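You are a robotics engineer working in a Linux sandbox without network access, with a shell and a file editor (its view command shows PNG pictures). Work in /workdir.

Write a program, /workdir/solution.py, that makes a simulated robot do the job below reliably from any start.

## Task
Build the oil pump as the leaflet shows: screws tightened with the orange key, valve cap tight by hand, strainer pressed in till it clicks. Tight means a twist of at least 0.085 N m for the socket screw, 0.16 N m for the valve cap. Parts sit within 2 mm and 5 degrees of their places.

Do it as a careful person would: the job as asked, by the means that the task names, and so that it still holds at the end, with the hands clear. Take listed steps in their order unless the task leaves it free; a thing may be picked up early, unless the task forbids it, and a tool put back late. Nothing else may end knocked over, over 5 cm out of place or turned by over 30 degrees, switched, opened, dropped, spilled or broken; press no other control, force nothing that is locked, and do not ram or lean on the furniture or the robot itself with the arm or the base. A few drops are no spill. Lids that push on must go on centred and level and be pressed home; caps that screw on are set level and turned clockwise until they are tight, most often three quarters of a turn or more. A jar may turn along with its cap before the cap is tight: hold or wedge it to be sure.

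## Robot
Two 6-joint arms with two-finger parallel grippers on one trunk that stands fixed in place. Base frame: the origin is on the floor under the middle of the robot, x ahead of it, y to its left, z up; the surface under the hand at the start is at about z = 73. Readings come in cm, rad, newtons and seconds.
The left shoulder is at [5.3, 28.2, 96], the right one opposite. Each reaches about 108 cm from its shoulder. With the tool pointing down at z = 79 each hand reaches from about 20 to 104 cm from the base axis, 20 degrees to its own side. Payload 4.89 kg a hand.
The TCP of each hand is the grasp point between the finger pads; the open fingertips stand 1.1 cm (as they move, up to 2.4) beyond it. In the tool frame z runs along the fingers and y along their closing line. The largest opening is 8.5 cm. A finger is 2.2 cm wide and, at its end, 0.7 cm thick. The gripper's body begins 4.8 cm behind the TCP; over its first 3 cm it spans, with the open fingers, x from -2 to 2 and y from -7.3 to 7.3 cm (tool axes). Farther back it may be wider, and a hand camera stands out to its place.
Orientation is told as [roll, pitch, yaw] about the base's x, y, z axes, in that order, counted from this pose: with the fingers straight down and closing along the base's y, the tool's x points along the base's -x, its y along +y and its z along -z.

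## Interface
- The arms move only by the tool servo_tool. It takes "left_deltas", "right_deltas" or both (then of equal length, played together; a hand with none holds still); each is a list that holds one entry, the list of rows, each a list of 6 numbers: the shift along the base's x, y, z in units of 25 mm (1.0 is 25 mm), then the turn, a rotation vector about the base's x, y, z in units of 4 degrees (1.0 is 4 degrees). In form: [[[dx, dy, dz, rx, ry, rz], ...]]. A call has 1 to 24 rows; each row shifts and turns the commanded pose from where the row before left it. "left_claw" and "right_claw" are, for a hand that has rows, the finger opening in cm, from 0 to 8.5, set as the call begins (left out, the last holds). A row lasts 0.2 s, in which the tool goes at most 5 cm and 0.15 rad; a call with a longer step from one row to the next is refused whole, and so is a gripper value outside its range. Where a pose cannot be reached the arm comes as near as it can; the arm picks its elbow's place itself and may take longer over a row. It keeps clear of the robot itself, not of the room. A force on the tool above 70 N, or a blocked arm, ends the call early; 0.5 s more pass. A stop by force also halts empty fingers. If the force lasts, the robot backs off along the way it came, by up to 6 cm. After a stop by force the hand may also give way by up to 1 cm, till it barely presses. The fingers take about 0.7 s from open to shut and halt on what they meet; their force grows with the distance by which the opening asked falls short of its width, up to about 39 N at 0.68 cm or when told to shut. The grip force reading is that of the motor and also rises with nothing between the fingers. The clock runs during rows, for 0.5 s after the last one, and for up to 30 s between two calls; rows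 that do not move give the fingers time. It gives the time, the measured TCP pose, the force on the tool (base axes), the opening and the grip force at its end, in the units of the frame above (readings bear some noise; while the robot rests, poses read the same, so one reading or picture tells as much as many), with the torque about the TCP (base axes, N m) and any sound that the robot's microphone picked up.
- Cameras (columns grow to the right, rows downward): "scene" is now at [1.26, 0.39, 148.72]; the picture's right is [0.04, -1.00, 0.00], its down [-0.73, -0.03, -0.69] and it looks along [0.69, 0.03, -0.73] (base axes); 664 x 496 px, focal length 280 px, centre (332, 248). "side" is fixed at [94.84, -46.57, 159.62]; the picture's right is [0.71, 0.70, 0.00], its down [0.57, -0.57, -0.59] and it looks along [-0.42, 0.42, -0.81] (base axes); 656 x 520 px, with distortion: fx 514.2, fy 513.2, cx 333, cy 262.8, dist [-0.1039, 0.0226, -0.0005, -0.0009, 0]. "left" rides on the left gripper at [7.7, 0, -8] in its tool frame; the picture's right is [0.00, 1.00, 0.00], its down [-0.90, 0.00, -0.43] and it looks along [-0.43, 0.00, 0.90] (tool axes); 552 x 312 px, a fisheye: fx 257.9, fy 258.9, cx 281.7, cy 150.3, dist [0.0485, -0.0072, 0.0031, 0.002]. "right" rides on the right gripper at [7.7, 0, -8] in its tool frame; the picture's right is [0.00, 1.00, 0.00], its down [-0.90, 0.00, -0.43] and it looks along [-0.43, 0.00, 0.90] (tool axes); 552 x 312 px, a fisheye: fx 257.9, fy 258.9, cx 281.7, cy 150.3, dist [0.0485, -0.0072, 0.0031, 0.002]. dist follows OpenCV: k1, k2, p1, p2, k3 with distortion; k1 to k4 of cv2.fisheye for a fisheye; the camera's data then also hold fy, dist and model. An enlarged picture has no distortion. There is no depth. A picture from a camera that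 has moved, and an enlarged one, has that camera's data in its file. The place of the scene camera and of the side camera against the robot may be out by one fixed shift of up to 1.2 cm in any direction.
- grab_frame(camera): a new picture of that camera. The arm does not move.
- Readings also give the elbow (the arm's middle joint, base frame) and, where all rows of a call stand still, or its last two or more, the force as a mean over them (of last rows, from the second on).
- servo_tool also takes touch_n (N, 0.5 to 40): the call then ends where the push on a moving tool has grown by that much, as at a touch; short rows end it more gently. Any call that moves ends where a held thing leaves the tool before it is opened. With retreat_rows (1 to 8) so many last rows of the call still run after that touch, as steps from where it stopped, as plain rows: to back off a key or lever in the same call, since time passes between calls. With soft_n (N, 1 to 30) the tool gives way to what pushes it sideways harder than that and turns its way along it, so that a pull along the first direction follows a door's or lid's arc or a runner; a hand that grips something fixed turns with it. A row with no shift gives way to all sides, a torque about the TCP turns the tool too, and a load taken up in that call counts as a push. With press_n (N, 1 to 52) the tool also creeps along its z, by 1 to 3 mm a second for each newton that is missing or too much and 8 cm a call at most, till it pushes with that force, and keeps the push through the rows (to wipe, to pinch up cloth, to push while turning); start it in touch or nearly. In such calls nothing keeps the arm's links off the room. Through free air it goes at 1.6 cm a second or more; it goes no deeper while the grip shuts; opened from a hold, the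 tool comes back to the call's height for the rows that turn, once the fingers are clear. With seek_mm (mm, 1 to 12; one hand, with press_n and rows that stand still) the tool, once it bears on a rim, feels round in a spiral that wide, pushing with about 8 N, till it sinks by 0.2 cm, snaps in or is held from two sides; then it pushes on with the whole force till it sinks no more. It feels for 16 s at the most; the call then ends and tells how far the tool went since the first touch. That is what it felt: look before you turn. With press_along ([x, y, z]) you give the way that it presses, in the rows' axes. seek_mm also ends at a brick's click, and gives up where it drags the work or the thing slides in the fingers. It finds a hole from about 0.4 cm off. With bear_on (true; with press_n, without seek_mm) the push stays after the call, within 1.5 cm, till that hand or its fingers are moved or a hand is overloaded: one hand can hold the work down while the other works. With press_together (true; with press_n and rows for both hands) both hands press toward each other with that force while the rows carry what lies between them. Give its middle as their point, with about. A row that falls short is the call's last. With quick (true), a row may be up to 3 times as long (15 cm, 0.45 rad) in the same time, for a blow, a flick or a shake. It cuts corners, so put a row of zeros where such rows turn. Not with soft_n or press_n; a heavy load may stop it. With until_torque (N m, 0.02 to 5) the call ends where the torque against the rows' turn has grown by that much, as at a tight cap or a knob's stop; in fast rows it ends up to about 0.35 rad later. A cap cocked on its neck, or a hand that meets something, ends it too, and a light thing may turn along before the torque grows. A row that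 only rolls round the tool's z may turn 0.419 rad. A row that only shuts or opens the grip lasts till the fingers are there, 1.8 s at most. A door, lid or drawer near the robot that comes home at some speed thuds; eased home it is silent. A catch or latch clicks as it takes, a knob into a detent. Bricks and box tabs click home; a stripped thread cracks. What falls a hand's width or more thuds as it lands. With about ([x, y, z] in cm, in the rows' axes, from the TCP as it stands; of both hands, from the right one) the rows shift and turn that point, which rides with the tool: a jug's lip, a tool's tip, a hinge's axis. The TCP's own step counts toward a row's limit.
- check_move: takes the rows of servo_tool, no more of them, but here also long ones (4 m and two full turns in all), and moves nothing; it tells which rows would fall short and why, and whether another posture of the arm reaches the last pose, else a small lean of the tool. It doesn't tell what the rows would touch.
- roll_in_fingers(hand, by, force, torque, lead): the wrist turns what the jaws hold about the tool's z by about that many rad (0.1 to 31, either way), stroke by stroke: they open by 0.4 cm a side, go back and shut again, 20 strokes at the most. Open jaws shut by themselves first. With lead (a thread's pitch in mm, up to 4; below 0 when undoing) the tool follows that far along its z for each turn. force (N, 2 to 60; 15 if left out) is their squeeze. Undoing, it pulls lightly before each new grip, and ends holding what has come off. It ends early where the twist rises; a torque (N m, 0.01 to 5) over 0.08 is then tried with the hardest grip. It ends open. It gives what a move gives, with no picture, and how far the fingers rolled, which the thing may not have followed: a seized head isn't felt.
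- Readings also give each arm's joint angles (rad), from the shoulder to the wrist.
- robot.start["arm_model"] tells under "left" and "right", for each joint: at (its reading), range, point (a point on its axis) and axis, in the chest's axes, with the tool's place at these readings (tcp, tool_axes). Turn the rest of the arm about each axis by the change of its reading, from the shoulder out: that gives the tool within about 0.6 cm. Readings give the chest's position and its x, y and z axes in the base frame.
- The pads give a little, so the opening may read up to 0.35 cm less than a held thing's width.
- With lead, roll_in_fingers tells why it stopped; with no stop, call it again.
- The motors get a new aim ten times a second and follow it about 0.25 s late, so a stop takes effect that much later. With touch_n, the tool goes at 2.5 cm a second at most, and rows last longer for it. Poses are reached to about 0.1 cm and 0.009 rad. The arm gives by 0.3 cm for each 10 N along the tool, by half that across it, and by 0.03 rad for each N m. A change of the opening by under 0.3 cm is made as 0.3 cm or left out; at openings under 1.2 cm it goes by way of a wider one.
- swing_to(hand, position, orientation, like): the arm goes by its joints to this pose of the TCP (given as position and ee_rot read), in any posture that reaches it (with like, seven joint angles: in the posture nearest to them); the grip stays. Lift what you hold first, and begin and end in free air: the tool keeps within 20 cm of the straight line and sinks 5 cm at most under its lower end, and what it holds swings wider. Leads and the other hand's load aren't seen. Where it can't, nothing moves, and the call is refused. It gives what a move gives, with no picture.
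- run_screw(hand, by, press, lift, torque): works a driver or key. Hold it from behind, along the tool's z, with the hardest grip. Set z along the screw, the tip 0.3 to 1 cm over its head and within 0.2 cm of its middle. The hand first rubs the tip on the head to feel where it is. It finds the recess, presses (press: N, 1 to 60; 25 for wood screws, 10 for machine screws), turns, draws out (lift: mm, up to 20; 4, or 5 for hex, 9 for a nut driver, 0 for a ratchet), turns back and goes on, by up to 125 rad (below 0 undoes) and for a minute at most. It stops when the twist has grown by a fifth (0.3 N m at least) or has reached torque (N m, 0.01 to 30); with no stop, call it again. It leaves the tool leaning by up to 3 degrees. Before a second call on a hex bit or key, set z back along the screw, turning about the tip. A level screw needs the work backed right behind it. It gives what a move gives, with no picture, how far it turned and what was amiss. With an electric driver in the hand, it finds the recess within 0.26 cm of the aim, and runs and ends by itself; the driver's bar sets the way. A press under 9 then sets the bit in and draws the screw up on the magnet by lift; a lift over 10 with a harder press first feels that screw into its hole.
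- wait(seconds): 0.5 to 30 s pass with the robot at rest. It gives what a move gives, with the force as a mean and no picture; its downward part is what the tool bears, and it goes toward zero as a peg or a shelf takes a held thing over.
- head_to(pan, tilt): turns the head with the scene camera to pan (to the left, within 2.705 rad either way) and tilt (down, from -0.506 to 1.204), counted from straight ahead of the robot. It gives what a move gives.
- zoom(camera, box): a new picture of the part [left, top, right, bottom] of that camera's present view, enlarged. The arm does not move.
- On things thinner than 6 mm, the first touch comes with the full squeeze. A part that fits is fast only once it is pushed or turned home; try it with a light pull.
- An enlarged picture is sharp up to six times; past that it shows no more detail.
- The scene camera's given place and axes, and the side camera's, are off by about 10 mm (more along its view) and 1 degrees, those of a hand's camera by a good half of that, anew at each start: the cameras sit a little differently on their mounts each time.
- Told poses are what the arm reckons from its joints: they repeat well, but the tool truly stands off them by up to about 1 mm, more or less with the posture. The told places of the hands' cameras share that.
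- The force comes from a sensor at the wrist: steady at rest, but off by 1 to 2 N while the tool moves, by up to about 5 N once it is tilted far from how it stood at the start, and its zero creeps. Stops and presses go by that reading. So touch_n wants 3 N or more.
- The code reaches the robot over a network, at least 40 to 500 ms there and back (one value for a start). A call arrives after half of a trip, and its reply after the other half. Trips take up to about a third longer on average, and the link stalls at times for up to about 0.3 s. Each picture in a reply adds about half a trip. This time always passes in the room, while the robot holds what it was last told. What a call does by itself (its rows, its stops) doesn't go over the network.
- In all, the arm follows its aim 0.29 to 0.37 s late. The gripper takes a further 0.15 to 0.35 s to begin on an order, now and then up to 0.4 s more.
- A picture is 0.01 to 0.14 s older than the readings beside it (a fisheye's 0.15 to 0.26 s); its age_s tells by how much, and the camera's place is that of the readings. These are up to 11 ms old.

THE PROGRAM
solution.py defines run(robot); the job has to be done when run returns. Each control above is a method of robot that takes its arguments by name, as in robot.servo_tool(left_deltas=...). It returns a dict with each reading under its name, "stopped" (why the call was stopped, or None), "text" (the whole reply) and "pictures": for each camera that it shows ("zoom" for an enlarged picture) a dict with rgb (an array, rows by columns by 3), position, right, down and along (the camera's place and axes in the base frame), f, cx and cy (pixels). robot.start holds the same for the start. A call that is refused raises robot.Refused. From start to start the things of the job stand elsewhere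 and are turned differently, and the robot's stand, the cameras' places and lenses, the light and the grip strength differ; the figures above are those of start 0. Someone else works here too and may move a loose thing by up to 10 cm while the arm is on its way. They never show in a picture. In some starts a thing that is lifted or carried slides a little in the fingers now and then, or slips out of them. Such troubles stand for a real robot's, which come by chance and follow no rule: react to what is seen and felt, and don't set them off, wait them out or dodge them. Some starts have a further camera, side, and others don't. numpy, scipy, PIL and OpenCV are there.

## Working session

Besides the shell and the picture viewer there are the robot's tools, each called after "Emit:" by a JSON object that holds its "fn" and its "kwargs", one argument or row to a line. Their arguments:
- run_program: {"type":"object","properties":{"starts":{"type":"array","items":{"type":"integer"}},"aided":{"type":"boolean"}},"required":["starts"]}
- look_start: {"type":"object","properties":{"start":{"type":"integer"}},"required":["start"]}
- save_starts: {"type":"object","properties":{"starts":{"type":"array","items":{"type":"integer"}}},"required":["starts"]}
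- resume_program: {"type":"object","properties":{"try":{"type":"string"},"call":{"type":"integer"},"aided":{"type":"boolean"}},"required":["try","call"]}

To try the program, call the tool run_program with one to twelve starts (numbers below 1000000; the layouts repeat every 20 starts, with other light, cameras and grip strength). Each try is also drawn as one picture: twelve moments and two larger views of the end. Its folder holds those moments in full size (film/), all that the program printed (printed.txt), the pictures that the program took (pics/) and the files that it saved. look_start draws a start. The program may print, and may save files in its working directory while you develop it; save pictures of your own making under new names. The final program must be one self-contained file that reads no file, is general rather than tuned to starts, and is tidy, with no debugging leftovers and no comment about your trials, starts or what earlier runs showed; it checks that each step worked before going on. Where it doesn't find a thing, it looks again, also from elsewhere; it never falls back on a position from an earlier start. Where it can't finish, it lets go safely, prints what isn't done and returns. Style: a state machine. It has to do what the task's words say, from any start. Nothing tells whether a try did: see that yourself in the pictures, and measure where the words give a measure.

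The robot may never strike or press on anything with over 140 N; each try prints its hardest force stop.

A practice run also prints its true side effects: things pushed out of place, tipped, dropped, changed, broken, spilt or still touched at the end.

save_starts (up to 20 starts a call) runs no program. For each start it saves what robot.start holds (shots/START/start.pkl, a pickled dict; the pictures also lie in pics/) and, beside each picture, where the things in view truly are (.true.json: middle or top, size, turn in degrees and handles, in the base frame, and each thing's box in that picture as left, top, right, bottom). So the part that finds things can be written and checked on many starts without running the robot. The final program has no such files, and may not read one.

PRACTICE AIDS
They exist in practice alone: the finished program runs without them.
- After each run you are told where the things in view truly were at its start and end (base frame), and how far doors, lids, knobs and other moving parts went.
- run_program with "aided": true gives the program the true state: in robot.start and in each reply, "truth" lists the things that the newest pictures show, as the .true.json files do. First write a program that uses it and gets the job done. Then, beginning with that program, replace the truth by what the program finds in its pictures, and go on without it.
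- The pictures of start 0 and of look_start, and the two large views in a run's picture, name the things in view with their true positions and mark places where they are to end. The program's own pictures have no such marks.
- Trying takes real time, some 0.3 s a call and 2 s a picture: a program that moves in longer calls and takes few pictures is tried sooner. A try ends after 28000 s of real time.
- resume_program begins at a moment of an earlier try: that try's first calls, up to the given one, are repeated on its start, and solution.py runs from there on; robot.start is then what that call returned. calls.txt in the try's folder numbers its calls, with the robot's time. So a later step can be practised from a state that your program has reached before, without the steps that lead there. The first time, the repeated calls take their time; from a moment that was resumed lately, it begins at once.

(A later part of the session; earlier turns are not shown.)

```bash
cd /workdir; cat src/d_arm.py src/e_search.py
```

```text
# ---------------------------------------------------------------------- arms

HAND_DOWN = np.diag([-1.0, 1.0, -1.0])
FULL_OPEN = 8.5
PAD_HALF_WIDTH = 1.1
SPIN_LIMIT = 2.98
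STANDOFF = 3.5


def fingertip(opening):
    """How far the fingertips stand beyond the TCP."""
    return np.sqrt(5.71 ** 2 - (opening / 2 - 0.5) ** 2) - 3.25


def hand_shape(opening, camera=True):
    """The gripper, with or without its camera, in the tool frame."""
    half, tip = opening / 2, fingertip(opening)
    solids = [Post(4.0, -24.0, -7.8), Block((-2.0, 2.0), (-4.2, 4.2), (-7.8, -4.8))]
    solids += [Block((3.5, 9.8), (-2.3, 2.3), (-11.0, -6.6))] * camera
    for inner, outer, wide, z0, z1 in ((0.0, 0.72, PAD_HALF_WIDTH, tip - 3.75, tip),
                                       (0.7, 1.4, 0.8, tip - 3.75, tip - 0.58),
                                       (1.4, 2.0, 0.8, tip - 3.75, tip - 2.4),
                                       (-0.1, 3.3, 1.95, tip - 6.0, tip - 3.7),
                                       (-1.0, 5.6 - 0.6 * half, 1.95, -9.5, tip - 6.0)):
        for sign in (-1, 1):
            solids.append(Block((-wide, wide), sorted((sign * (half + inner), sign * (half + outer))), (z0, z1)))
    return Shape(solids)


@functools.lru_cache(None)
def finger_ends(opening):
    """A few points on the outer edges of the fingertips."""
    pads = grid(np.linspace(-1, 1, 6) * PAD_HALF_WIDTH, (0, 0.72), [0])
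    sides = grid((-PAD_HALF_WIDTH, PAD_HALF_WIDTH), (0, 0.72), (-0.5, -1.0))
    backs = grid(np.linspace(-0.8, 0.8, 4), [1.4], [-0.58])
    points = np.concatenate([p.reshape(-1, 3) for p in (pads, sides, backs)]) + (0, opening / 2, fingertip(opening))
    return np.concatenate([points, points * (1, -1, 1)])


@functools.lru_cache(None)
def hand_balls(opening):
    """Balls (centres, radii) that cover the outside of the hand, finely so at the fingertips."""
    pieces = []
    for solid in hand_shape(opening).solids:
        step, radius = (0.3, 0.0) if solid.low[2] > -3.2 else (0.8, 0.15) if solid.low[2] > -10 else (1.6, 0.6)
        points = solid.surface(step)
        pieces.append((points, np.full(len(points), radius)))
    return joined(pieces)


class Link:
    """The connection to the robot; keeps the newest readings and counts the clicks heard."""

    def __init__(self, robot):
        self.robot, self.readings, self.clicks = robot, dict(robot.start), 0

    def call(self, control, **arguments):
        try:
            reply = getattr(self.robot, control)(**arguments)
        except self.robot.Refused as refusal:
            raise Setback(f'{control} was refused: {refusal}') from refusal
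        self.readings.update(reply)
        sounds = reply['text'].partition('heard:')[2].partition('\n')[0]
        self.clicks += 'snap' in sounds or 'click' in sounds
        return reply

    def play(self, paths, claws=None, rest=0, **options):
        """Leads arms through their lists of tool poses, one pose a row; returns the last reply."""
        rows = {}
        for arm, path in paths.items():
            poses = [arm.pose] + list(path)
            rows[arm] = [[*((b[:3, 3] - a[:3, 3]) / 2.5), *(np.degrees(rotvec(b[:3, :3] @ a[:3, :3].T)) / 4)]
                         for a, b in zip(poses, poses[1:])]
        count = max(map(len, rows.values())) + rest
        for first in range(0, count, 24):
            arguments = dict(options)
            for arm, steps in rows.items():
                padded = steps + [[0.0] * 6] * (count - len(steps))
                arguments[arm.side + '_deltas'] = [np.array(padded[first:first + 24]).tolist()]
                if first == 0 and (claws or {}).get(arm) is not None:
                    arguments[arm.side + '_claw'] = float(np.clip(claws[arm], 0, FULL_OPEN))
            reply = self.call('servo_tool', **arguments)
            if reply['stopped']:
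                break
        return reply


class Arm:
    """One arm: its readings, its kinematics and its camera."""

    def __init__(self, link, side):
        self.link, self.side = link, side
        self.sign = 1 if side == 'left' else -1
        self.mount_error = np.eye(4)
        self.white = np.ones(3)
        self.load, self.load_width = None, 0.0
        lens = link.robot.start['pictures'][side]
        self.told_mount = inv(self.pose) @ pose(frame(lens['along'], lens['right']), lens['position'])
        model = link.readings['arm_model'][side]
        point, across, tool = np.array(model['point']), np.array(model['axis'][1]), np.array(model['tool_axes'])[:, 2]
        flat = point - np.outer((point - point[0]) @ across, across)
        self.shoulder = point[0] + link.readings['chest position']
        self.upper_arm = np.linalg.norm(flat[3] - flat[1])
        self.forearm = np.linalg.norm(flat[4] - flat[3])
        self.side_offset = (point[5] - point[0]) @ across
        self.hand_length = (model['tcp'] - point[5]) @ tool
        self.wrist_length = np.linalg.norm(model['tcp'] - self.hand_length * tool - point[5])

    def reading(self, name):
        return np.array(self.link.readings[f'{self.side}_{name}'])

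    @property
    def pose(self):
        return pose(Rotation.from_euler('xyz', self.reading('ee_rot')).as_matrix() @ HAND_DOWN, self.reading('position'))

    @property
    def opening(self):
        return float(self.reading('width'))

    @property
    def holds(self):
        """Whether the fingers are still shut on the load."""
        return bool(self.load) and abs(self.opening - self.load_width) < 0.3

    @property
    def held(self):
        """The load, where it is in the room."""
        return self.load.at(self.pose @ self.load.T)

    @property
    def fingers(self):
        return Body(hand_shape(self.opening, False), self.pose)

    def slid_load(self, x=0.0, z=0.0, tilts=0.0):
        """The load in the tool frame after sliding between the pads, and tilting by so many small steps."""
        tilt = tilts * min(0.22, 0.6 / self.load.shape.reach)
        return self.load.at(shift(x, 0, z) @ turned(self.load.T, tilt * Y, (fingertip(self.opening) - 0.5) * Z))

    @property
    def camera(self):
        """The camera's pose in the tool frame."""
        return self.told_mount @ self.mount_error

    def wrist(self, position, along):
        """The wrist's centre, the normal of the arm's plane and the axis of the middle wrist joint."""
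        centre = position - self.hand_length * along
        out = centre - self.shoulder
        pan = np.arctan2(out[1], out[0]) - np.arcsin(np.clip(self.side_offset / np.hypot(*out[:2]), -1, 1))
        across = bearing(pan + np.pi / 2)
        return centre, across, unit(np.cross(along, across))

    def spin(self, T):
        """The angle of the last joint at this tool pose."""
        forward = self.wrist(T[:3, 3], T[:3, 2])[2]
        return float(np.arctan2(T[:3, 1] @ -forward, T[:3, 0] @ -forward))

    def posed(self, position, along=-Z, spin=0.0):
        """The tool pose with the fingers along a direction and the last joint at an angle."""
        position, along = np.asarray(position, float), unit(along)
        return pose(frame(along, -self.wrist(position, along)[2]) @ rot(-spin * Z), position)

    def links(self, T):
        """Balls (centres, radii) that enclose the forearm and wrist, or None where T is out of reach."""
        centre, across, forward = self.wrist(T[:3, 3], T[:3, 2])
        inner = centre - self.wrist_length * forward
        outer = inner - self.side_offset * across
        span = outer - self.shoulder
        far = np.linalg.norm(span)
        ahead = np.cross(across, Z)
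        if (not 22 < far < 0.97 * (self.upper_arm + self.forearm) or span @ ahead < 12 or forward @ ahead < -0.3
                or np.hypot(*centre[:2]) < 23 or abs(T[:3, 2] @ across) > 0.93 or abs(self.spin(T)) > SPIN_LIMIT):
            return None
        run = (self.upper_arm ** 2 - self.forearm ** 2 + far ** 2) / (2 * far)
        elbow = self.shoulder + (run * span + np.sqrt(self.upper_arm ** 2 - run ** 2) * np.cross(span, across)) / far
        centres = np.concatenate([np.linspace(elbow, outer, 8), np.linspace(outer, inner, 4)[1:],
                                  np.linspace(inner, centre, 4)[1:], [centre - 2 * T[:3, 2]]])
        return centres, np.full(len(centres), 6.0)

    def between(self, start, goal, stride=4.2, turn=0.135):
        """Tool poses, a row apart, that lead straight from start to goal without overrunning the last joint."""
        spins = self.spin(start), self.spin(goal)
        swing = angle(start[:3, 2], goal[:3, 2]) + abs(spins[1] - spins[0])
        count = int(max(1, np.linalg.norm(goal[:3, 3] - start[:3, 3]) / stride + 0.999, 0.7 * swing / turn))
        while True:
            path = [self.posed((1 - t) * start[:3, 3] + t * goal[:3, 3], (1 - t) * start[:3, 2] + t * goal[:3, 2],
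                               (1 - t) * spins[0] + t * spins[1]) for t in np.arange(1, count + 1) / count]
            largest = max(map(turn_between, [start] + path, path))
            if largest <= turn * 1.05 or count > 90:
                return path
            count = int(count * largest / turn) + 1

    def grip(self, opening, rows=1):
        self.link.play({self: []}, {self: opening}, rest=rows)
        return self.opening

    def picture(self, reply, name):
        picture = reply['pictures'][name]
        told = pose(frame(picture['along'], picture['right']), picture['position'])
        return View(picture['rgb'], told @ self.mount_error, picture['f'], (picture['cx'], picture['cy']),
                    self.white, picture.get('dist'), self.fingers)

    def wide_view(self):
        return self.picture(self.link.call('grab_frame', camera=self.side), self.side)

    def close_view(self, point, radius):
        """An enlarged picture of what lies within the radius of a point."""
        lens = self.link.robot.start['pictures'][self.side]
        whole = View(lens['rgb'], self.pose @ self.camera, lens['f'], (lens['cx'], lens['cy']), self.white, lens['dist'])
        half = float(np.clip(lens['f'] * radius / np.linalg.norm(point - whole.eye), 46, 150))
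        height, width = lens['rgb'].shape[:2]
        u, v = np.clip(whole.project(point), half, (width - half, height - half))
        box = [int(u - half), int(v - half), int(u + half), int(v + half)]
        return self.picture(self.link.call('zoom', camera=self.side, box=box), 'zoom')

    def load_view(self, holder):
        """An enlarged picture of what a hand holds, told in that hand's tool frame."""
        return self.close_view(holder.held.middle, holder.load.shape.reach + 2).relative_to(holder.pose)


# -------------------------------------------------------------------- search

class Patch:
    """The part of a view around a point, resampled so that a shape has a standard size in it."""

    def __init__(self, view, shape, centre, span):
        self.shape, self.eye, self.scale = shape, view.eye, 26 / shape.reach
        self.axes, self.far = frame(centre - view.eye), np.linalg.norm(centre - view.eye)
        self.span = int(span * self.scale) + 1
        self.half = self.span + 42
        line = np.arange(-self.half, self.half + 1) / self.scale
        pixels = view.project(centre + grid(line, line) @ self.axes[:, :2].T)
        blur = max(0.3, 0.6 * np.linalg.norm(pixels[self.half, self.half] - pixels[self.half, self.half + 1]))
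        clear = view.within(pixels) & (view.sample(view.silhouette(filter(None, [view.hand])), pixels) == 0)
        self.shown = clear[self.half - 20:self.half + 21, self.half - 20:self.half + 21].mean()

        tones = cv2.GaussianBlur(view.sample(cv2.GaussianBlur(view.tones, (0, 0), blur), pixels), (0, 0), 0.8)
        down, right = np.gradient(tones, axis=(0, 1))
        power = (down ** 2 + right ** 2).sum(2) + 0.009 ** 2
        maps = {'straight': (down ** 2 - right ** 2).sum(2) / power, 'slanted': 2 * (down * right).sum(2) / power}
        maps.update({s.stuff: view.sample(view.likeness(s.stuff), pixels) for s in shape.solids})
        size = 2 * self.span + 1
        self.windows = {name: sliding_window_view(cv2.GaussianBlur(np.float32(image * clear), (0, 0), 0.7), (size, size))
                        for name, image in maps.items()}

    def place(self, points):
        c = (points - self.eye) @ self.axes
        return c[..., :2] / c[..., 2:] * self.far * self.scale

    def gather(self, name, points):
        index = np.clip(self.place(points).round().astype(int) + 42, 0, 84)
        return self.windows[name][index[:, 0], index[:, 1]]

    def scores(self, axes, middle):
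        """How well the shape, turned so, matches at each shift in the picture."""
        if self.shape.round:
            axes = frame(axes[:, 2], self.eye - middle)
        T = pose(axes, middle - axes @ self.shape.middle)
        (points, tangents), patches = self.shape.look((self.eye - middle) @ axes)
        points, tangents = apply(T, points[::2]), tangents[::2] @ axes.T
        along = self.place(points + 0.01 * tangents) - self.place(points)
        weights = np.linalg.norm(along, axis=1)
        a, b = (along / (weights[:, None] + 1e-9)).T
        edges = (np.tensordot(weights * (b * b - a * a), self.gather('straight', points), 1)
                 - np.tensordot(weights * 2 * a * b, self.gather('slanted', points), 1)) / weights.sum()
        colour = 0.0
        for side, weight in ((0, 1.0), (1, -0.8)):
            samples = [self.gather(name, apply(T, patch[side][::2])) for name, patch in patches.items()]
            colour = colour + weight * np.concatenate(samples).mean(0)
        return edges + 0.6 * colour


def attitudes(shape, odd=False):
    """The ways in which a part usually lies, or the odd ones in which it may have come to rest."""
    if shape.round:
        tilts = np.radians([0, 14, 28, 45, 63, 78, 90, 104, 122, 145, 180])
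        return [frame(bearing(a, tilt)) for tilt in tilts for a in spread(0, 2 * np.pi, 0.25 / max(np.sin(tilt), 0.01))]
    leans = [(tilt, 0) for tilt in (0, 30, 60, 90, 120, 180)]
    if odd:
        leans = itertools.product((22, 46, 68, 95, 158), range(30, 180 if shape is KEY else 360, 30))
    return [rot(a * Z) @ rot(np.radians(tilt) * X) @ rot(np.radians(roll) * Z)
            for tilt, roll in leans for a in spread(0, 2 * np.pi, 0.2)]


def scan(shape, views, centre, span, ground, odd=False, keep=4):
    """Tries a shape in all attitudes near a point, on the ground or on something low; returns the best bodies."""
    patches = [Patch(view, shape, centre, 1.3 * span + 0.4) for view in views if view.within(view.project(centre))]
    patches = [patch for patch in patches if patch.shown > 0.6]
    if not patches:
        return []
    stride = max(0.06 * shape.reach, span / 9)
    line = np.arange(-int(span / stride), int(span / stride) + 1) * stride
    rises = np.arange(0, 1.8, stride)
    hull, lookups, found = shape.surface(0.5) - shape.middle, {}, []
    for axes in attitudes(shape, odd):
        lift = round((ground - (hull @ axes[2]).min() - centre[2]) / stride)
        if lift not in lookups:
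            places = centre + grid(line, line, rises + lift * stride).reshape(-1, 3)
            lookups[lift] = places, [p.place(places).round().astype(int) + p.span + 1 for p in patches]
        places, indices = lookups[lift]
        total = sum(np.pad(patch.scores(axes, centre), 1)[tuple(np.clip(index, 0, 2 * patch.span + 2).T)]
                    for patch, index in zip(patches, indices)) / len(patches)
        found.append((float(total.max()), Body(shape, pose(axes, places[total.argmax()] - axes @ shape.middle))))
    best = []
    for _, body in sorted(found, key=lambda pair: -pair[0]):
        if len(best) < keep and all((angle(body.axis, other.axis) if shape.round else turn_between(body.T, other.T)) > 0.5
                                    for other in best):
            best.append(body)
    return best


def colour_match(body, views, blockers=()):
    """How far the pictures show the body's colours within its outline and other ones around it."""
    sums, counts = np.zeros(2), np.zeros(2)
    for view in views:
        axes = frame(body.axis, view.eye - body.middle) if body.shape.round else body.T[:3, :3]
        T = pose(axes, body.T[:3, 3])
        for stuff, sides in body.shape.look((view.eye - body.middle) @ axes)[1].items():
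            for side, points in enumerate(sides):
                points = apply(T, points)
                points = points[view.shows(points, blockers)]
                if len(points):
                    sums[side] += view.sample(view.likeness(stuff), view.project(points)[None]).sum()
                    counts[side] += len(points)
    return float(sums / np.maximum(counts, 1) @ (1, -0.8))


def best_fit(guesses, views, slack, blockers=(), **freedom):
    """Fits each guess; returns the evidence of edges and colours for the best one, and that body."""
    found = [(0.0, None)]
    for guess in guesses:
        body, edges = fit(guess, views, slack, blockers, **freedom)
        on_its_head = body.axis[2] < -0.8
        found.append((edges + 0.5 * colour_match(body, views, blockers) - 0.06 * on_its_head, body))
    return max(found, key=lambda pair: pair[0])


def bore_down(cap, views):
    """The cap, turned end for end if the pictures show its bore at the other end."""
    def bore(body):
        points, tangents = CAP.marks[0]
        votes = 0.0
        for view in views:
            if angle(view.eye - body.middle, -body.axis) < 1.3:
                offsets, weights, _ = view.edge_offsets(apply(body.T, points), tangents @ body.T[:3, :3].T, 0.15)
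                votes += np.mean(weights * np.exp(-(offsets / 0.12) ** 2)) - 0.35
        return votes

    return max((cap, cap.at(cap.T @ turned(pose(), np.pi * X, CAP.middle))), key=bore)


def recognise(shape, views, centre, span, ground, blockers=(), hunches=()):
    """The best fitting pose of a shape near a point, as (evidence, body)."""
    slack = 0.13 * shape.reach
    evidence, body = best_fit([*hunches, *scan(shape, views, centre, span, ground)], views, slack, blockers)
    if body and not shape.round and evidence < 0.9:
        evidence, body = best_fit([body, *scan(shape, views, centre, span, ground, odd=True, keep=6)], views, slack, blockers)
    if body and shape is CAP:
        evidence, body = best_fit([bore_down(body, views)], views, slack, blockers)
    return evidence, body


def blobs(views, stuff, radius, table, known, count):
    """The places on the table where the pictures most agree on a spot of this stuff and size."""
    eye, ground = np.mean([view.eye for view in views], 0), table.high[2]
    low, high = np.maximum(eye - 42, table.low), np.minimum(eye + 42, table.high)
    level = grid(np.arange(low[0], high[0], 0.3), np.arange(low[1], high[1], 0.3), [ground])[:, :, 0]
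    spots = []
    for view in views:
        clear = 1 - view.silhouette([*known, *filter(None, [view.hand])])
        size = 0.75 * radius * np.mean(view.f) / (view.eye[2] - ground)
        down, right = np.gradient(cv2.GaussianBlur(view.likeness(stuff) * clear, (0, 0), size))
        (a, b), (_, c) = np.gradient(down), np.gradient(right)
        spots.append((size ** 2 * np.sqrt(np.maximum(a * c - b * b, 0)) * (a < 0), clear))
    heats = []
    rises = np.arange(0.4, 1.5 + 2 * radius, 0.7)
    for rise in rises:
        total, seen = 0.0, 0.0
        for view, (spot, clear) in zip(views, spots):
            pixels = view.project(level + rise * Z)
            shown = view.within(pixels, 6) * view.sample(clear, pixels)
            total, seen = total + shown * np.sqrt(np.maximum(view.sample(spot, pixels), 0)), seen + shown
        heats.append(total / np.maximum(seen + 0.2, 1.6))
    heat = np.max(heats, 0)
    peaks = np.argwhere((heat == ndimage.maximum_filter(heat, int(2 * (radius + 0.6) / 0.3))) & (heat > 0.1))
    peaks = sorted(map(tuple, peaks), key=lambda peak: -heat[peak])[:count]
    return [level[peak] + rises[np.argmax([h[peak] for h in heats])] * Z for peak in peaks]


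def mat_colour(view, ground):
    """The mat's colour in this camera, taken where it does not gleam."""
    pixels = view.project(grid(np.arange(36.0, 85), np.arange(-45.0, 50), [ground])[:, :, 0])
    logs = np.log(view.sample(cv2.GaussianBlur(view.rgb, (0, 0), 1), pixels)[view.within(pixels)] + 3.0)
    red, green, blue = logs.T
    logs = logs[(green > red) & (green > blue) & (2 * green - red - blue < 0.5)]
    return np.exp(np.median(logs[logs[:, 1] < np.median(logs[:, 1])], 0))


class Plan:
    """The pictures laid on a level plane."""
    STEP = 0.4

    def __init__(self, views, height):
        self.places = grid(np.arange(15, 115, self.STEP), np.arange(-85, 90, self.STEP), [height])[:, :, 0]
        self.layers = []
        for view in views:
            pixels = view.project(self.places)
            shown = view.within(pixels, 8) & (view.sample(view.silhouette([view.hand]), pixels) == 0)
            self.layers.append((view, pixels, shown / np.linalg.norm(self.places - view.eye, axis=-1) ** 4))

    def share(self, stuff):
        total = sum(weight * view.sample(view.likeness(stuff), pixels) for view, pixels, weight in self.layers)
        return np.float32(total / (sum(weight for _, _, weight in self.layers) + 1e-15))

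    def slab(self, image, shape, yaws, ground):
        """Lays the shape's first block where the image is brightest under it and darkest around it."""
        block = shape.solids[0]
        line = np.arange(-50, 51) * self.STEP
        found = []
        for yaw in yaws:
            gap = block.distance(grid(line, line, [block.high[2]])[:, :, 0] @ rot(yaw * Z))
            inside, around = gap < 1e-6, (gap > 0.4) & (gap < 2)
            heat = cv2.filter2D(image, -1, np.float32(inside / inside.sum() - 0.6 * around / around.sum()))
            x, y, _ = self.places[np.unravel_index(heat.argmax(), heat.shape)]
            found.append((float(heat.max()), Body(shape, pose(rot(yaw * Z), (x, y, ground)))))
        return max(found, key=lambda pair: pair[0])
```

```bash
cd /workdir; cat src/f_bench.py src/g_grips.py
```

```text
# --------------------------------------------------------------------- bench

TABLE_TOP = 73.0
CRUISE = TABLE_TOP + 9.0
LINE_OF_SIGHT = unit((0, -0.2, 1))


def tilted(yaw=0.0, pitch=0.0, roll=0.0):
    """Tool axes turned so from straight down; a pitch above zero points the fingers back at the robot."""
    return rot(yaw * Z) @ rot(pitch * Y) @ rot(roll * X) @ HAND_DOWN


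def raised(body):
    """A board or the pump without the plate that it stands on."""
    return Body(Shape(body.shape.solids[1:]), body.T)


class Bench:
    """Knows what stands where, and gets the arms and their cameras round it."""

    def __init__(self, robot):
        self.link = Link(robot)
        self.left, self.right = self.arms = Arm(self.link, 'left'), Arm(self.link, 'right')
        self.things = {}
        self.fitted = {}

    def other(self, arm):
        return self.right if arm is self.left else self.left

    def arms_for(self, point):
        """Both arms, the one on the point's side first."""
        return self.arms if point[1] > 0 else self.arms[::-1]

    @property
    def middle(self):
        """The place on the table midway between the boards."""
        return (self.things['gear board'].T[:3, 3] + self.things['cover board'].T[:3, 3]) / 2

    def place(self, name, body):
        """Notes where a thing is; the pump takes its fitted parts along."""
        self.things[name] = body
        if name == 'pump':
            self.things.update({part: local.at(body.T @ local.T) for part, local in self.fitted.items()})

    def around(self, point, within, without=()):
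        return [body for name, body in self.things.items() if name not in without and body.distance(point) < within]

    # ---- keeping clear

    def clearance(self, points, without=(), limit=3.0):
        """How far each point is from the things on the bench, counted up to the limit."""
        flat = points.reshape(-1, 3)
        room, centre = np.full(len(flat), limit), flat.mean(0)
        for body in self.around(centre, np.linalg.norm(flat - centre, axis=1).max() + limit, without):
            local = apply(inv(body.T), flat)
            near = ((local > body.shape.low - limit) & (local < body.shape.high + limit)).all(1)
            room[near] = np.minimum(room[near], body.shape.distance(local[near]))
        return room.reshape(points.shape[:-1])

    def room(self, arm, T, opening=None, without=(), loaded=True, alone=False):
        """The least room, up to 3 cm, that the arm with what it holds has at a tool pose."""
        links = arm.links(T)
        if links is None:
            return -np.inf
        points, radii = hand_balls(round(arm.opening if opening is None else opening, 1))
        room = min(3.0, (self.clearance(apply(T, points), without, 3.6) - radii).min(),
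                   (self.clearance(links[0], without, 9.0) - links[1]).min())
        if loaded and arm.load:
            room = min(room, self.clearance(apply(T @ arm.load.T, arm.load.shape.surface(0.5)), without).min())
        return room if alone else min(room, self.room_between(arm, T, self.other(arm).pose, opening))

    def room_between(self, arm, T, other_T, opening=None):
        """The least room between the two arms at these tool poses."""
        other, opening = self.other(arm), round(arm.opening if opening is None else opening, 1)
        hands = Body(hand_shape(opening), T), Body(hand_shape(other.opening), other_T)
        links, gaps = (arm.links(T), other.links(other_T)), [3.0]
        for balls, hand in zip(links, hands[::-1]):
            if balls:
                gaps.append((hand.distance(balls[0]) - balls[1]).min())
        if all(links):
            (mine, my_radii), (others, other_radii) = links
            gaps.append((np.linalg.norm(mine[:, None] - others, axis=2) - my_radii[:, None] - other_radii).min())
        if np.linalg.norm(T[:3, 3] - other_T[:3, 3]) < 35:
            points, radii = hand_balls(opening)
            gaps.append((hands[1].distance(apply(T, points)) - radii).min())
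        return float(min(gaps))

    # ---- moving

    def lowest(self, arm, T):
        """The height of the lowest point of the hand and its load at a tool pose."""
        hand = apply(T, hand_balls(round(arm.opening, 1))[0])[:, 2].min()
        return min(hand, arm.load.at(T @ arm.load.T).bottom) if arm.load else hand

    def exits(self, arm, end):
        """Clear ways, as lists of poses, from a tool pose up to where the hand passes over all the parts."""
        least = max(self.room(arm, end), -3.0)
        least = min(0.7 * least, least, 1.2) - 0.08
        for back, aside in ((0, 0), (5, 0), (10, 0), (0, 3), (0, 7), (4, 4), (16, 0)):
            for azimuth in spread(0, 2 * np.pi, 0.8) if aside else [0]:
                out = moved(end @ shift(z=-back), aside * bearing(azimuth))
                way = [out] * bool(back or aside)
                rise = CRUISE - self.lowest(arm, out)
                while rise < 26 and self.room(arm, moved(out, max(rise, 0) * Z)) < 1.25:
                    rise = max(rise, 0) + 2
                way += [moved(out, rise * Z)] * bool(rise > 0)
                if rise < 26 and self.clear(arm, [end, *way], least):
                    yield way

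    def clear(self, arm, corners, least):
        """Whether the arm keeps so much room along the straight lines between tool poses."""
        return all(self.room(arm, T) > least for a, b in itertools.pairwise(corners) for T in arm.between(a, b, 1.5))

    def ways(self, arm, start, goal, low):
        """Clear ways between two tool poses, by their corners; unless low, they pass over all the parts."""
        least = min(self.room(arm, start), self.room(arm, goal))
        near = np.linalg.norm((goal - start)[:2, 3]) < 2.5 and turn_between(start, goal) < 0.5
        if (low or near) and self.clear(arm, [start, goal], min(0.7 * least, least, 1.2) - 0.08):
            yield [start, goal]
        outs, ins = ([way for way in itertools.islice(self.exits(arm, end), 2)] for end in (start, goal))
        for out, into in itertools.product(outs, ins):
            a, b = [start, *out][-1], [goal, *into][-1]
            top = max(a[2, 3], b[2, 3])
            detours = [[]] + [[moved(T, (top + rise - T[2, 3]) * Z) for T in (a, b)] for rise in (0, 4, 9, 16)]
            for height, rise in itertools.product((96, 106), (0, 6)):
                front = arm.posed((42, (start[1, 3] + goal[1, 3]) / 2, height))
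                detours.append([moved(a, rise * Z), front, moved(b, rise * Z)])
            detours += [[a @ shift(z=-first), b @ shift(z=-last)] for first, last in ((0, 8), (8, 0), (8, 8), (14, 14))]
            for detour in detours:
                if self.clear(arm, [a, *detour, b], 1.1):
                    yield [start, *out, *detour, *into[::-1], goal]

    def route(self, arm, start, goal, low=False):
        """A clear path from one tool pose to another, or None."""
        corners = self.room(arm, goal) >= 0 and next(self.ways(arm, start, goal, low), None)
        if not corners:
            return None
        legs = [(a, b) for a, b in itertools.pairwise(corners) if np.abs(a - b).max() > 1e-6]
        return [T for a, b in legs for T in arm.between(a, b) + [b]] or [goal]

    def travel(self, arm, goal, opening=None, low=False):
        """Takes the arm through free air to a tool pose."""
        if opening is not None and abs(opening - arm.opening) > 0.25:
            self.set_opening(arm, opening)
        for _ in range(3):
            path = self.route(arm, arm.pose, goal, low)
            if path or any(True for _ in self.exits(arm, arm.pose)) and self.room(arm, arm.pose) > 0:
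                break
            self.wriggle(arm)
        if not path:
            raise NoWay(f'the {arm.side} arm finds no clear way')
        self.follow(arm, path)

    def wriggle(self, arm):
        """Makes the small move that gains most room for an arm that is hemmed in or at the end of its reach."""
        start, spin = arm.pose, arm.spin(arm.pose)
        position, along = start[:3, 3], start[:3, 2]
        options = [arm.posed(position + 2.5 * way, along - lean * Z, np.clip(spin, 0.2 - SPIN_LIMIT, SPIN_LIMIT - 0.2))
                   for lean in (0, 0.25) for way in (0 * Z, -along, Z, X, -X, Y, -Y)]
        self.creep(arm, max(options, key=lambda T: self.room(arm, T) + max(self.room(arm, halfway(start, T)), -3)), 10)

    def set_opening(self, arm, opening):
        """Opens or shuts the empty fingers, after rising to where they have room for it."""
        if min(self.room(arm, arm.pose, width) for width in (opening, (opening + arm.opening) / 2)) < 0.3:
            for way in itertools.islice(self.exits(arm, arm.pose), 1):
                path = [T for a, b in itertools.pairwise([arm.pose, *way]) for T in arm.between(a, b) + [b]]
                if path:
                    self.follow(arm, path)
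        arm.grip(opening)

    def follow(self, arm, path):
        stopped = self.link.play({arm: path})['stopped']
        if stopped:
            raise Setback(f'the {arm.side} arm was stopped: {stopped}')
        if np.linalg.norm(arm.pose[:3, 3] - path[-1][:3, 3]) > 0.6:
            raise Setback(f'the {arm.side} arm fell short')

    def creep(self, arm, goal, touch, stride=0.5):
        """Moves straight and slowly to a tool pose or till the tool meets something; returns how far it falls short."""
        short = np.inf
        for _ in range(3):
            stopped = self.link.play({arm: arm.between(arm.pose, goal, stride, 0.04)}, touch_n=touch)['stopped']
            before, short = short, float(np.linalg.norm(arm.pose[:3, 3] - goal[:3, 3]))
            if arm.load and arm.opening < 0.15:
                raise Setback(f'the load has slipped from the {arm.side} hand')
            if not stopped or short < 0.12 or short > before - 0.1:
                break
        return short

    def rest(self, arm):
        """Sends the arm out of the way."""
        home = arm.posed((40, 30 * arm.sign - 4, 102))
        if np.linalg.norm(arm.pose[:3, 3] - home[:3, 3]) > 2:
            self.travel(arm, home)

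    # ---- looking

    def station(self, arm, eye, axes):
        """The tool pose, with these axes, that puts the arm's camera at the eye."""
        return pose(axes, eye - axes @ arm.camera[:3, 3])

    def facing(self, arm, target, distance, axes):
        """The tool pose, with these axes, from which the camera sees the target clear of the fingers."""
        return self.station(arm, target - distance * axes @ arm.camera[:3, :3] @ LINE_OF_SIGHT, axes)

    def vantage(self, arm, target, sides, near):
        """A free tool pose, turned much like near, that sees the target from the first side that it can; or None."""
        sight = frame(arm.camera[:3, :3] @ LINE_OF_SIGHT)
        for side, far in itertools.product(sides, (24, 29)):
            rolls = [frame(-side) @ rot(roll * Z) @ sight.T for roll in spread(0, 2 * np.pi, 0.4)]
            for axes in sorted(rolls, key=lambda axes: turn_between(axes, near))[:7]:
                T = self.facing(arm, target, far, axes)
                if self.room(arm, T) > 2:
                    return T
        return None

    def close_looks(self, arm, body, radius):
        """Pictures of a body from three sides, or none if the arm cannot get there."""
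        target, points = body.middle, apply(body.T, body.shape.surface(0.6))
        blockers = [other for other in self.around(target, 20) if other.distance(target) > 0.3]
        options = []
        for yaw, pitch, roll in ((0, 0, 0), (0, -0.3, 0), (0, 0, 0.35), (0, -0.3, 0.35), (0.9, 0, 0), (-0.9, 0, 0),
                                 (0, 0.35, 0), (0, -0.6, 0), (0, 0, -0.35)):
            axes = tilted(yaw, pitch, roll)
            for far, (back, aside) in itertools.product(
                    (21, 26), ((0.1, 0), (0.55, 0.3), (0.55, -0.3), (0.15, 0.4), (0.15, -0.4))):
                eye = target + far * axes @ unit((back, aside, -1))
                T = self.station(arm, eye, axes)
                if self.room(arm, T, FULL_OPEN, alone=True) > 1.5:
                    hidden = np.mean(np.any([other.hides(points, eye, -0.02) for other in blockers], 0))
                    options.append((T, unit(eye - target), far / 30 + 2 * hidden + 0.3 * (abs(yaw) + abs(pitch) + abs(roll))))
            if len(options) > 13:
                break
        if len(options) < 3:
            return []

        def worth(trio):
            a, b, c = (way for _, way, _ in trio)
            return 3 * min(angle(a, b), angle(b, c), angle(a, c), 0.5) - sum(cost for _, _, cost in trio)

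        views = []
        self.rest(self.other(arm))
        trio = max(itertools.combinations(options, 3), key=worth)
        spares = sorted((option for option in options if all(option is not other for other in trio)), key=lambda option: option[2])
        for T, _, _ in [*trio, *spares[:5]]:
            if len(views) < 3:
                with contextlib.suppress(NoWay):
                    self.travel(arm, T, FULL_OPEN)
                    views.append(arm.close_view(target, radius))
        return views if len(views) > 1 else []

    def survey(self, arm, centre):
        """Whole and enlarged pictures of about 50 by 50 cm of the table, from two places."""
        wide, close = [], []
        self.rest(self.other(arm))
        for back, inward, pitch in ((2, -3, 0.2), (18, 7, 0)):
            eye = np.array([centre[0] - back, centre[1] - inward * arm.sign, TABLE_TOP + 43])
            toward = np.array([np.sign(50 - eye[0]), -np.sign(eye[1]), 0])
            options = (self.station(arm, eye + step * toward, tilted(0, pitch)) for step in range(0, 30, 3))
            T = next((T for T in options if self.room(arm, T, FULL_OPEN) > 2), None)
            if T is not None:
                self.travel(arm, T, FULL_OPEN)
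                wide.append(arm.wide_view())
                for x, y in itertools.product((-11, 7), (-12, 12)):
                    close.append(arm.close_view(np.array([centre[0] + x, centre[1] + y, TABLE_TOP]), 15))
        return wide, close

    # ---- getting to know the bench

    def overview(self, back):
        """A whole picture of the bench from each hand."""
        goals = {arm: pose(tilted(0, 0.2), (56 - back, 22 * arm.sign, 110 + back)) for arm in self.arms}
        self.link.play({arm: arm.between(arm.pose, goal) for arm, goal in goals.items()},
                       dict.fromkeys(self.arms, FULL_OPEN), rest=1)
        views = [arm.wide_view() for arm in self.arms]
        for arm, view in zip(self.arms, views):
            arm.white = view.white = mat_colour(view, TABLE_TOP)
        return views

    def spot_pump(self, views):
        """The pump, roughly and perhaps the wrong way round, by its blue plate."""
        plan = Plan(views, TABLE_TOP + 1)
        score, pump = plan.slab(plan.share('blue'), PUMP, spread(0, np.pi, 0.06), TABLE_TOP)
        if score < 0.2:
            raise Setback('the pump is not in sight')
        return pump

    def chart(self, views):
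        """Finds the boards, the table's edges and the leaflet in whole pictures."""
        plan = Plan(views, TABLE_TOP + 1)
        xs, ys = plan.places[:, 0, 0], plan.places[0, :, 1]
        wood = plan.share('wood')
        for name, shape, sign in (('gear board', GEAR_BOARD, 1), ('cover board', COVER_BOARD, -1)):
            side = sign * (ys - self.things['pump'].T[1, 3]) > 0
            score, self.things[name] = plan.slab(wood * side, shape, spread(-0.4, 0.4, 0.03) - np.pi / 2, TABLE_TOP)
            if score < 0.5:
                raise Setback(f'the {name} is not in sight')
        self.things['post'] = Body(KEY_POST, self.things['cover board'].T @ KEY_POST_ON_BOARD)
        x, y, _ = self.middle

        plan = Plan(views, TABLE_TOP)
        mat = plan.share('mat')
        across = ys[ndimage.minimum_filter1d(mat[(xs > x - 30) & (xs < x - 16)].mean(0), 5) > 0.5]
        along = xs[ndimage.minimum_filter1d(mat[:, np.abs(ys - y) < 30].mean(1), 5) > 0.5]
        if not len(across) or not len(along) or across[-1] < y + 40:
            raise Setback('the edges of the table are not in sight')
        table = Block((min(along[0], x - 35), x + 38), (min(across[0], y - 55) - 1, across[-1] + 1), (TABLE_TOP - 4, TABLE_TOP))
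        self.things['table'] = Body(Shape([table]), pose())
        self.things['wall'] = Body(Shape([Block((-50, 150), (across[-1] + 2, 150), (0, 250))]), pose())
        self.things['back wall'] = Body(Shape([Block((x + 38, 200), (-150, 150), (0, 250))]), pose())

        paper = plan.share('paper') * (xs > x + 10)[:, None] * (np.abs(ys - y) < 50) > 0.5
        paper = ndimage.binary_opening(ndimage.binary_closing(paper, np.ones((1, 9))), np.ones((2, 25)))
        foot = np.argmax(paper.sum(1) * plan.STEP > 25)
        if foot:
            run = np.convolve(paper[foot:foot + 4].any(0), np.ones(int(42 / plan.STEP)), 'same')
            origin = xs[foot], ys[run == run.max()].mean(), TABLE_TOP
            self.things['leaflet'] = Body(LEAFLET, pose(rot(LEAFLET_LEAN * Y), origin))

    def refine_board(self, name, views):
        self.things[name], _ = fit(self.things[name], views, 0.8, give=(1, 1, 0.02, 1e-4, 1e-4, 0.05))
        self.things['post'] = Body(KEY_POST, self.things['cover board'].T @ KEY_POST_ON_BOARD)

    def calibrate(self, arm):
        """Finds how the arm's camera truly sits, and where the pump is; returns the camera's correction."""
        pump = self.things['pump']
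        target, views = apply(pump.T, FACE * Z), []
        self.rest(self.other(arm))
        for yaw, pitch, roll, far in ((0, 0.1, 0, 25), (-1.1, 0, 0, 21), (0, -0.3, 0, 24), (1.1, 0, 0, 21),
                                      (0, 0.4, 0, 21), (0, 0, -0.35 * arm.sign, 22), (0, 0, 0.3 * arm.sign, 22)):
            options = (self.facing(arm, target, far + more, tilted(yaw, pitch, roll)) for more in (0, 3, 6))
            T = next((T for T in options if self.room(arm, T, FULL_OPEN) > 2.5), None)
            if T is not None:
                self.travel(arm, T, FULL_OPEN)
                views.append(arm.close_view(target, 9 if views else 11.5))
        if len(views) < 5:
            raise Setback(f'the {arm.side} camera cannot get round the pump')
        found = []
        for half_turn in (0, np.pi):
            start = pump.at(pump.T @ pose(rot(half_turn * Z)))
            seen, _ = max((fit(start.at(moved(start.T, (x, y, 0))), views[:1], 0.7, give=(1, 1, 1, 0.01, 0.01, 0.1))
                           for x in (-1, 0, 1) for y in (-1, 0, 1)), key=lambda pair: pair[1])
            for share in (0, 0.5, 1):
                x, y = (seen.T + share * (start.T - seen.T))[:2, 3]
                guess = seen.at(pose(rot(heading(seen.T) * Z), (x, y, TABLE_TOP)))
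                first = inv(views[0].T) @ guess.T @ inv(seen.T) @ views[0].T
                placed, error, _ = calibrate(guess, [view.corrected(first) for view in views], 1.0)
                placed, rest, agree = calibrate(placed, [view.corrected(first @ error) for view in views], 0.25)
                found.append((agree, placed, first @ error @ rest))
        agree, placed, error = max(found, key=lambda trio: trio[0])
        worst = min(fit(placed, [view.corrected(error)], 0.1, give=(1e-3,) * 6)[1] for view in views)
        if agree < 0.5 or worst < 0.3:
            raise Setback(f'the {arm.side} camera does not make out the pump')
        self.place('pump', placed)
        arm.mount_error = arm.mount_error @ error
        return error

    def find_pump(self, arm):
        """Finds the pump anew after it has been moved."""
        self.rest(self.other(arm))
        self.travel(arm, pose(tilted(0, 0.2), (self.middle[0] - 14, self.middle[1] + 6 * arm.sign, 106)), FULL_OPEN)
        rough = self.spot_pump([arm.wide_view()])
        views = [arm.close_view(rough.middle, 13)]
        guesses = [rough.at(moved(rough.T, (x, y, 0)) @ pose(rot(turn * Z)))
                   for x, y, turn in itertools.product((-1, 0, 1), (-1, 0, 1), (0, np.pi))]
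        found = [fit(guess, views, 0.7, [part.at(guess.T @ part.T) for part in self.fitted.values()],
                     give=(1, 1, 0.03, 1e-4, 1e-4, 0.1)) for guess in guesses]
        pump, agree = max(found, key=lambda pair: pair[1])
        if agree < 0.45:
            raise Setback('the pump cannot be made out')
        self.place('pump', pump)


# --------------------------------------------------------------------- grips

class Kind:
    """A kind of part.

    count: how many there are. sure: the evidence from which it counts as seen.
    blob: the stuff and radius by which it shows from afar, and how far its middle may be from there.
    top: the width, and the height of the fingertips on it, for a grip along its axis.
    flank: the width, the lower and upper end of the stretch, and its distance from the axis, for a grip
    from the side that leaves the top to the other hand. twin: a turn after which it looks the same.
    """

    def __init__(self, name, shape, count, sure, blob, top, flank, twin=None):
        self.name, self.shape, self.count, self.sure = name, shape, count, sure
        self.blob, self.top, self.flank, self.twin = blob, top, flank, twin

    def twins(self, body):
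        if self.twin is None:
            return [body]
        return [body, body.at(body.T @ turned(pose(), np.pi * self.twin, self.shape.middle))]


KINDS = {kind.name: kind for kind in (
    Kind('long gear', LONG_GEAR, 1, 0.6, ('grey', 1.6, 1.9), (1.2, 4.2), (3.4, 1.1, 2.9, 0)),
    Kind('short gear', SHORT_GEAR, 1, 0.56, ('grey', 1.6, 1.6), (1.2, 2.85), (3.4, 1.1, 2.45, 0)),
    Kind('plunger', PLUNGER, 1, 0.6, ('steel', 0.6, 1.4), (0.6, 3.35), (1.2, 0.1, 1.8, 0)),
    Kind('spring', SPRING, 1, 0.8, ('red', 0.7, 1.1), (1.06, 2.1), (1.06, 0.0, 1.8, 0), twin=X),
    Kind('cap', CAP, 1, 0.7, ('brass', 1.5, 1.3), (3.0, 1.3), (3.0, 0.0, 1.05, 0)),
    Kind('strainer', STRAINER, 1, 0.54, ('grey', 1.9, 1.7), (4.2, 2.65), (2.0, 1.2, 2.25, 0)),
    Kind('cover', COVER, 1, 0.75, ('green', 3.2, 2.5), (5.6, 0.12), (5.6, 0.0, 1.0, 2.5)),
    Kind('pin', PIN, 2, 0.72, ('brass', 0.55, 0.85), (0.8, 1.5), (0.8, 0.1, 1.2, 0), twin=X),
    Kind('screw', SCREW, 3, 0.65, ('black', 0.55, 0.8), (1.0, 1.36), (0.58, 0.08, 1.1, 0)),
    Kind('key', KEY, 1, 0.75, ('orange', 1.5, 5.2), (1.6, 7.4), (0.54, 4.2, 6.8, 0), twin=Z))}
LOOKALIKES = {'long gear': 'short gear', 'short gear': 'long gear'}


class Style(enum.Enum):
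    TOP = 'along its axis, fit for setting it in'
    FLANK = 'from the side, fit for handing it over'
    ROUGH = 'anyhow, fit only for laying it elsewhere'


class Grip(collections.namedtuple('Grip', 'style body G width opening worth deeper', defaults=(0, 0))):
    """A way to take a body.

    G is the tool's pose in the body's frame, and opening the width to come with. The fingertips go on
    by deeper if the surface under the body lets them.
    """

    @property
    def T(self):
        return self.body.T @ self.G

    def flipped(self):
        return self._replace(G=self.G @ np.diag([-1.0, -1.0, 1.0, 1.0]))


def pinch(width, point, ahead, closing, depth=0.0, across=0.0):
    """The tool pose at which a point lies between the pads, so deep behind their ends and so far off their middle."""
    axes = np.column_stack([np.cross(closing, ahead), closing, ahead])
    return pose(axes, point - axes @ (across, 0, fingertip(width) - depth))


def sideways(slant, roll):
    """The ways ahead and of closing for a hand that comes at an upright axis from the side."""
    return -bearing(roll, np.pi - slant), bearing(roll - np.pi / 2)


def top_grips(kind, body):
    width, tips = kind.top
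    if body.axis[2] > 0.4:
        spins = spread(0, np.pi, 0.17) if kind.shape.round else [np.pi / 2]
        asides = (0, -1.7, 1.7) if kind.shape is COVER else [0]
        for spin, aside, short in itertools.product(spins, asides, (0, 0.15, 0.3)):
            G = pinch(width, np.array([aside, 0, tips + short]), -Z, bearing(spin))
            yield G, width, -3 * short - 0.3 * abs(aside), 0


def flank_grips(kind, body):
    width, low, limit, aside = kind.flank
    up = body.T[2, :3]
    rolls = (0, np.pi) if aside else np.arctan2(up[1], up[0]) + np.linspace(0, 2 * np.pi, 28, endpoint=False)
    for slant, depth in itertools.product(np.radians([90, 101, 112, 78, 62, 45]), (1.0, 0.6, 0.44, 0.32, 0.22)):
        height = limit - depth * (np.cos(slant) + np.sin(slant)) + min(0, (1.3 + depth) * np.cos(slant))
        G = pinch(width, np.array([aside, 0, height]), *sideways(slant, 0), depth, depth - PAD_HALF_WIDTH)
        line = apply(inv(G), grid([aside], [0], spread(low, limit, 0.05))[0, 0])
        held = 0.05 * np.sum((np.abs(line[:, 0]) < PAD_HALF_WIDTH - 0.05) & (line[:, 2] < fingertip(width) - 0.1))
        worth = min(held, 1) + 1.5 * min(depth, 0.3 + 0.2 * width) - 0.6 * abs(slant - np.pi / 2)
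        for roll in rolls:
            rolled = pose(rot(roll * Z)) @ G
            lean = angle(rolled[:3, 2], -up)
            if held > 0.4 and lean < 1.15:
                yield rolled, width, worth - 0.3 * lean, max(0.7 - depth, 0) * (slant > 1.3)


def rough_grips(kind, body):
    points = apply(body.T, kind.shape.surface(0.2)) - body.middle
    flat = np.arctan2(body.axis[1], body.axis[0]) if kind.shape.round else heading(body.T)
    for turn in np.linspace(0, np.pi, 12, endpoint=False):
        closing = bearing(flat + turn)
        low, high = (points @ closing).min(), (points @ closing).max()
        if high - low < FULL_OPEN - 1.2:
            for lean, depth, across in itertools.product((0, -0.3, 0.3, -0.6, 0.6, -0.85, 0.85), (0.8, 0.45, 0.3, 0.15),
                                                         (0, -0.5, 0.5, -0.85, 0.85)):
                T = pinch(high - low, body.middle + closing * (low + high) / 2, rot(lean * closing) @ -Z, closing, depth, across)
                askew = abs(np.sin(2 * turn)) + 0.3 * abs(np.cos(turn))
                worth = 2 * min(depth, 0.5) - 0.5 * abs(across) - 0.3 * abs(lean) - 0.6 * askew
                yield inv(body.T) @ T, high - low, worth, max(0.6 - depth, 0)


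def ranked_grips(bench, arm, name, kind, style, clutter, tried):
    """The grips of one style for which the fingertips have room, the best first."""
    source = {Style.TOP: top_grips, Style.FLANK: flank_grips, Style.ROUGH: rough_grips}[style]
    grips = [Grip(style, body, G, width, width + play, worth - cost, deeper)
             for body in kind.twins(bench.things[name]) for G, width, worth, deeper in source(kind, body)
             for play, cost in ((1.2, 0), (0.6, 0.3))]

    def ends(opening, back=0.0):
        return np.array([apply(grip.T, finger_ends(round(opening(grip), 2)) - back * Z) for grip in grips])

    def room(opening, back=0.0):
        return bench.clearance(ends(opening, back), [name], 1.0).min(1)

    for test in (lambda: room(lambda grip: grip.width) - 0.02,
                 lambda: room(lambda grip: grip.opening) - 0.02,
                 lambda: bench.things[name].distance(ends(lambda grip: grip.width + 0.25)).min(1)):
        grips = grips and list(itertools.compress(grips, test() > 0))
    if not grips:
        return []
    scores = (3 * np.minimum(room(lambda grip: grip.opening, 0.25), 0.3)
              + 1.5 * np.minimum(room(lambda grip: grip.opening, 0.6), 0.6))
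    for index, grip in enumerate(grips):
        T = grip.T
        x, y, z = apply(inv(T), clutter).T
        caught = (np.abs(x) < PAD_HALF_WIDTH + 0.1) & (np.abs(y) < grip.opening / 2 + 0.8) & (z < fingertip(grip.width) + 0.25)
        repeats = sum(abs(T[:3, 1] @ other[:3, 1]) > 0.99 and T[:3, 2] @ other[:3, 2] > 0.99 for other in tried)
        scores[index] += grip.worth - min(0.1 * caught.sum(), 1.5) - 0.7 * repeats - 0.1 * abs(np.sin(arm.spin(T)))
    return [grips[index] for index in np.argsort(-scores)]


def feasible(bench, arm, name, grip, destination=None):
    """Whether the whole arm has room for a grip, and for bringing the part to its destination with it."""
    def room(back, opening):
        return bench.room(arm, grip.T @ shift(z=-back), opening, [name], alone=True)

    points, radii = hand_balls(round(grip.width + 0.25, 1))
    return (room(0, grip.opening) > 0 and room(0, grip.width) > 0 and room(1.5, grip.opening) > 0.1
            and bench.room(arm, grip.T @ shift(z=-STANDOFF), grip.opening, alone=True) > 0.1
            and (grip.body.distance(apply(grip.T, points)) - radii).min() > -0.05
            and (destination is None or bench.room(arm, destination @ grip.G, grip.opening, alone=True) > -0.3))
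```

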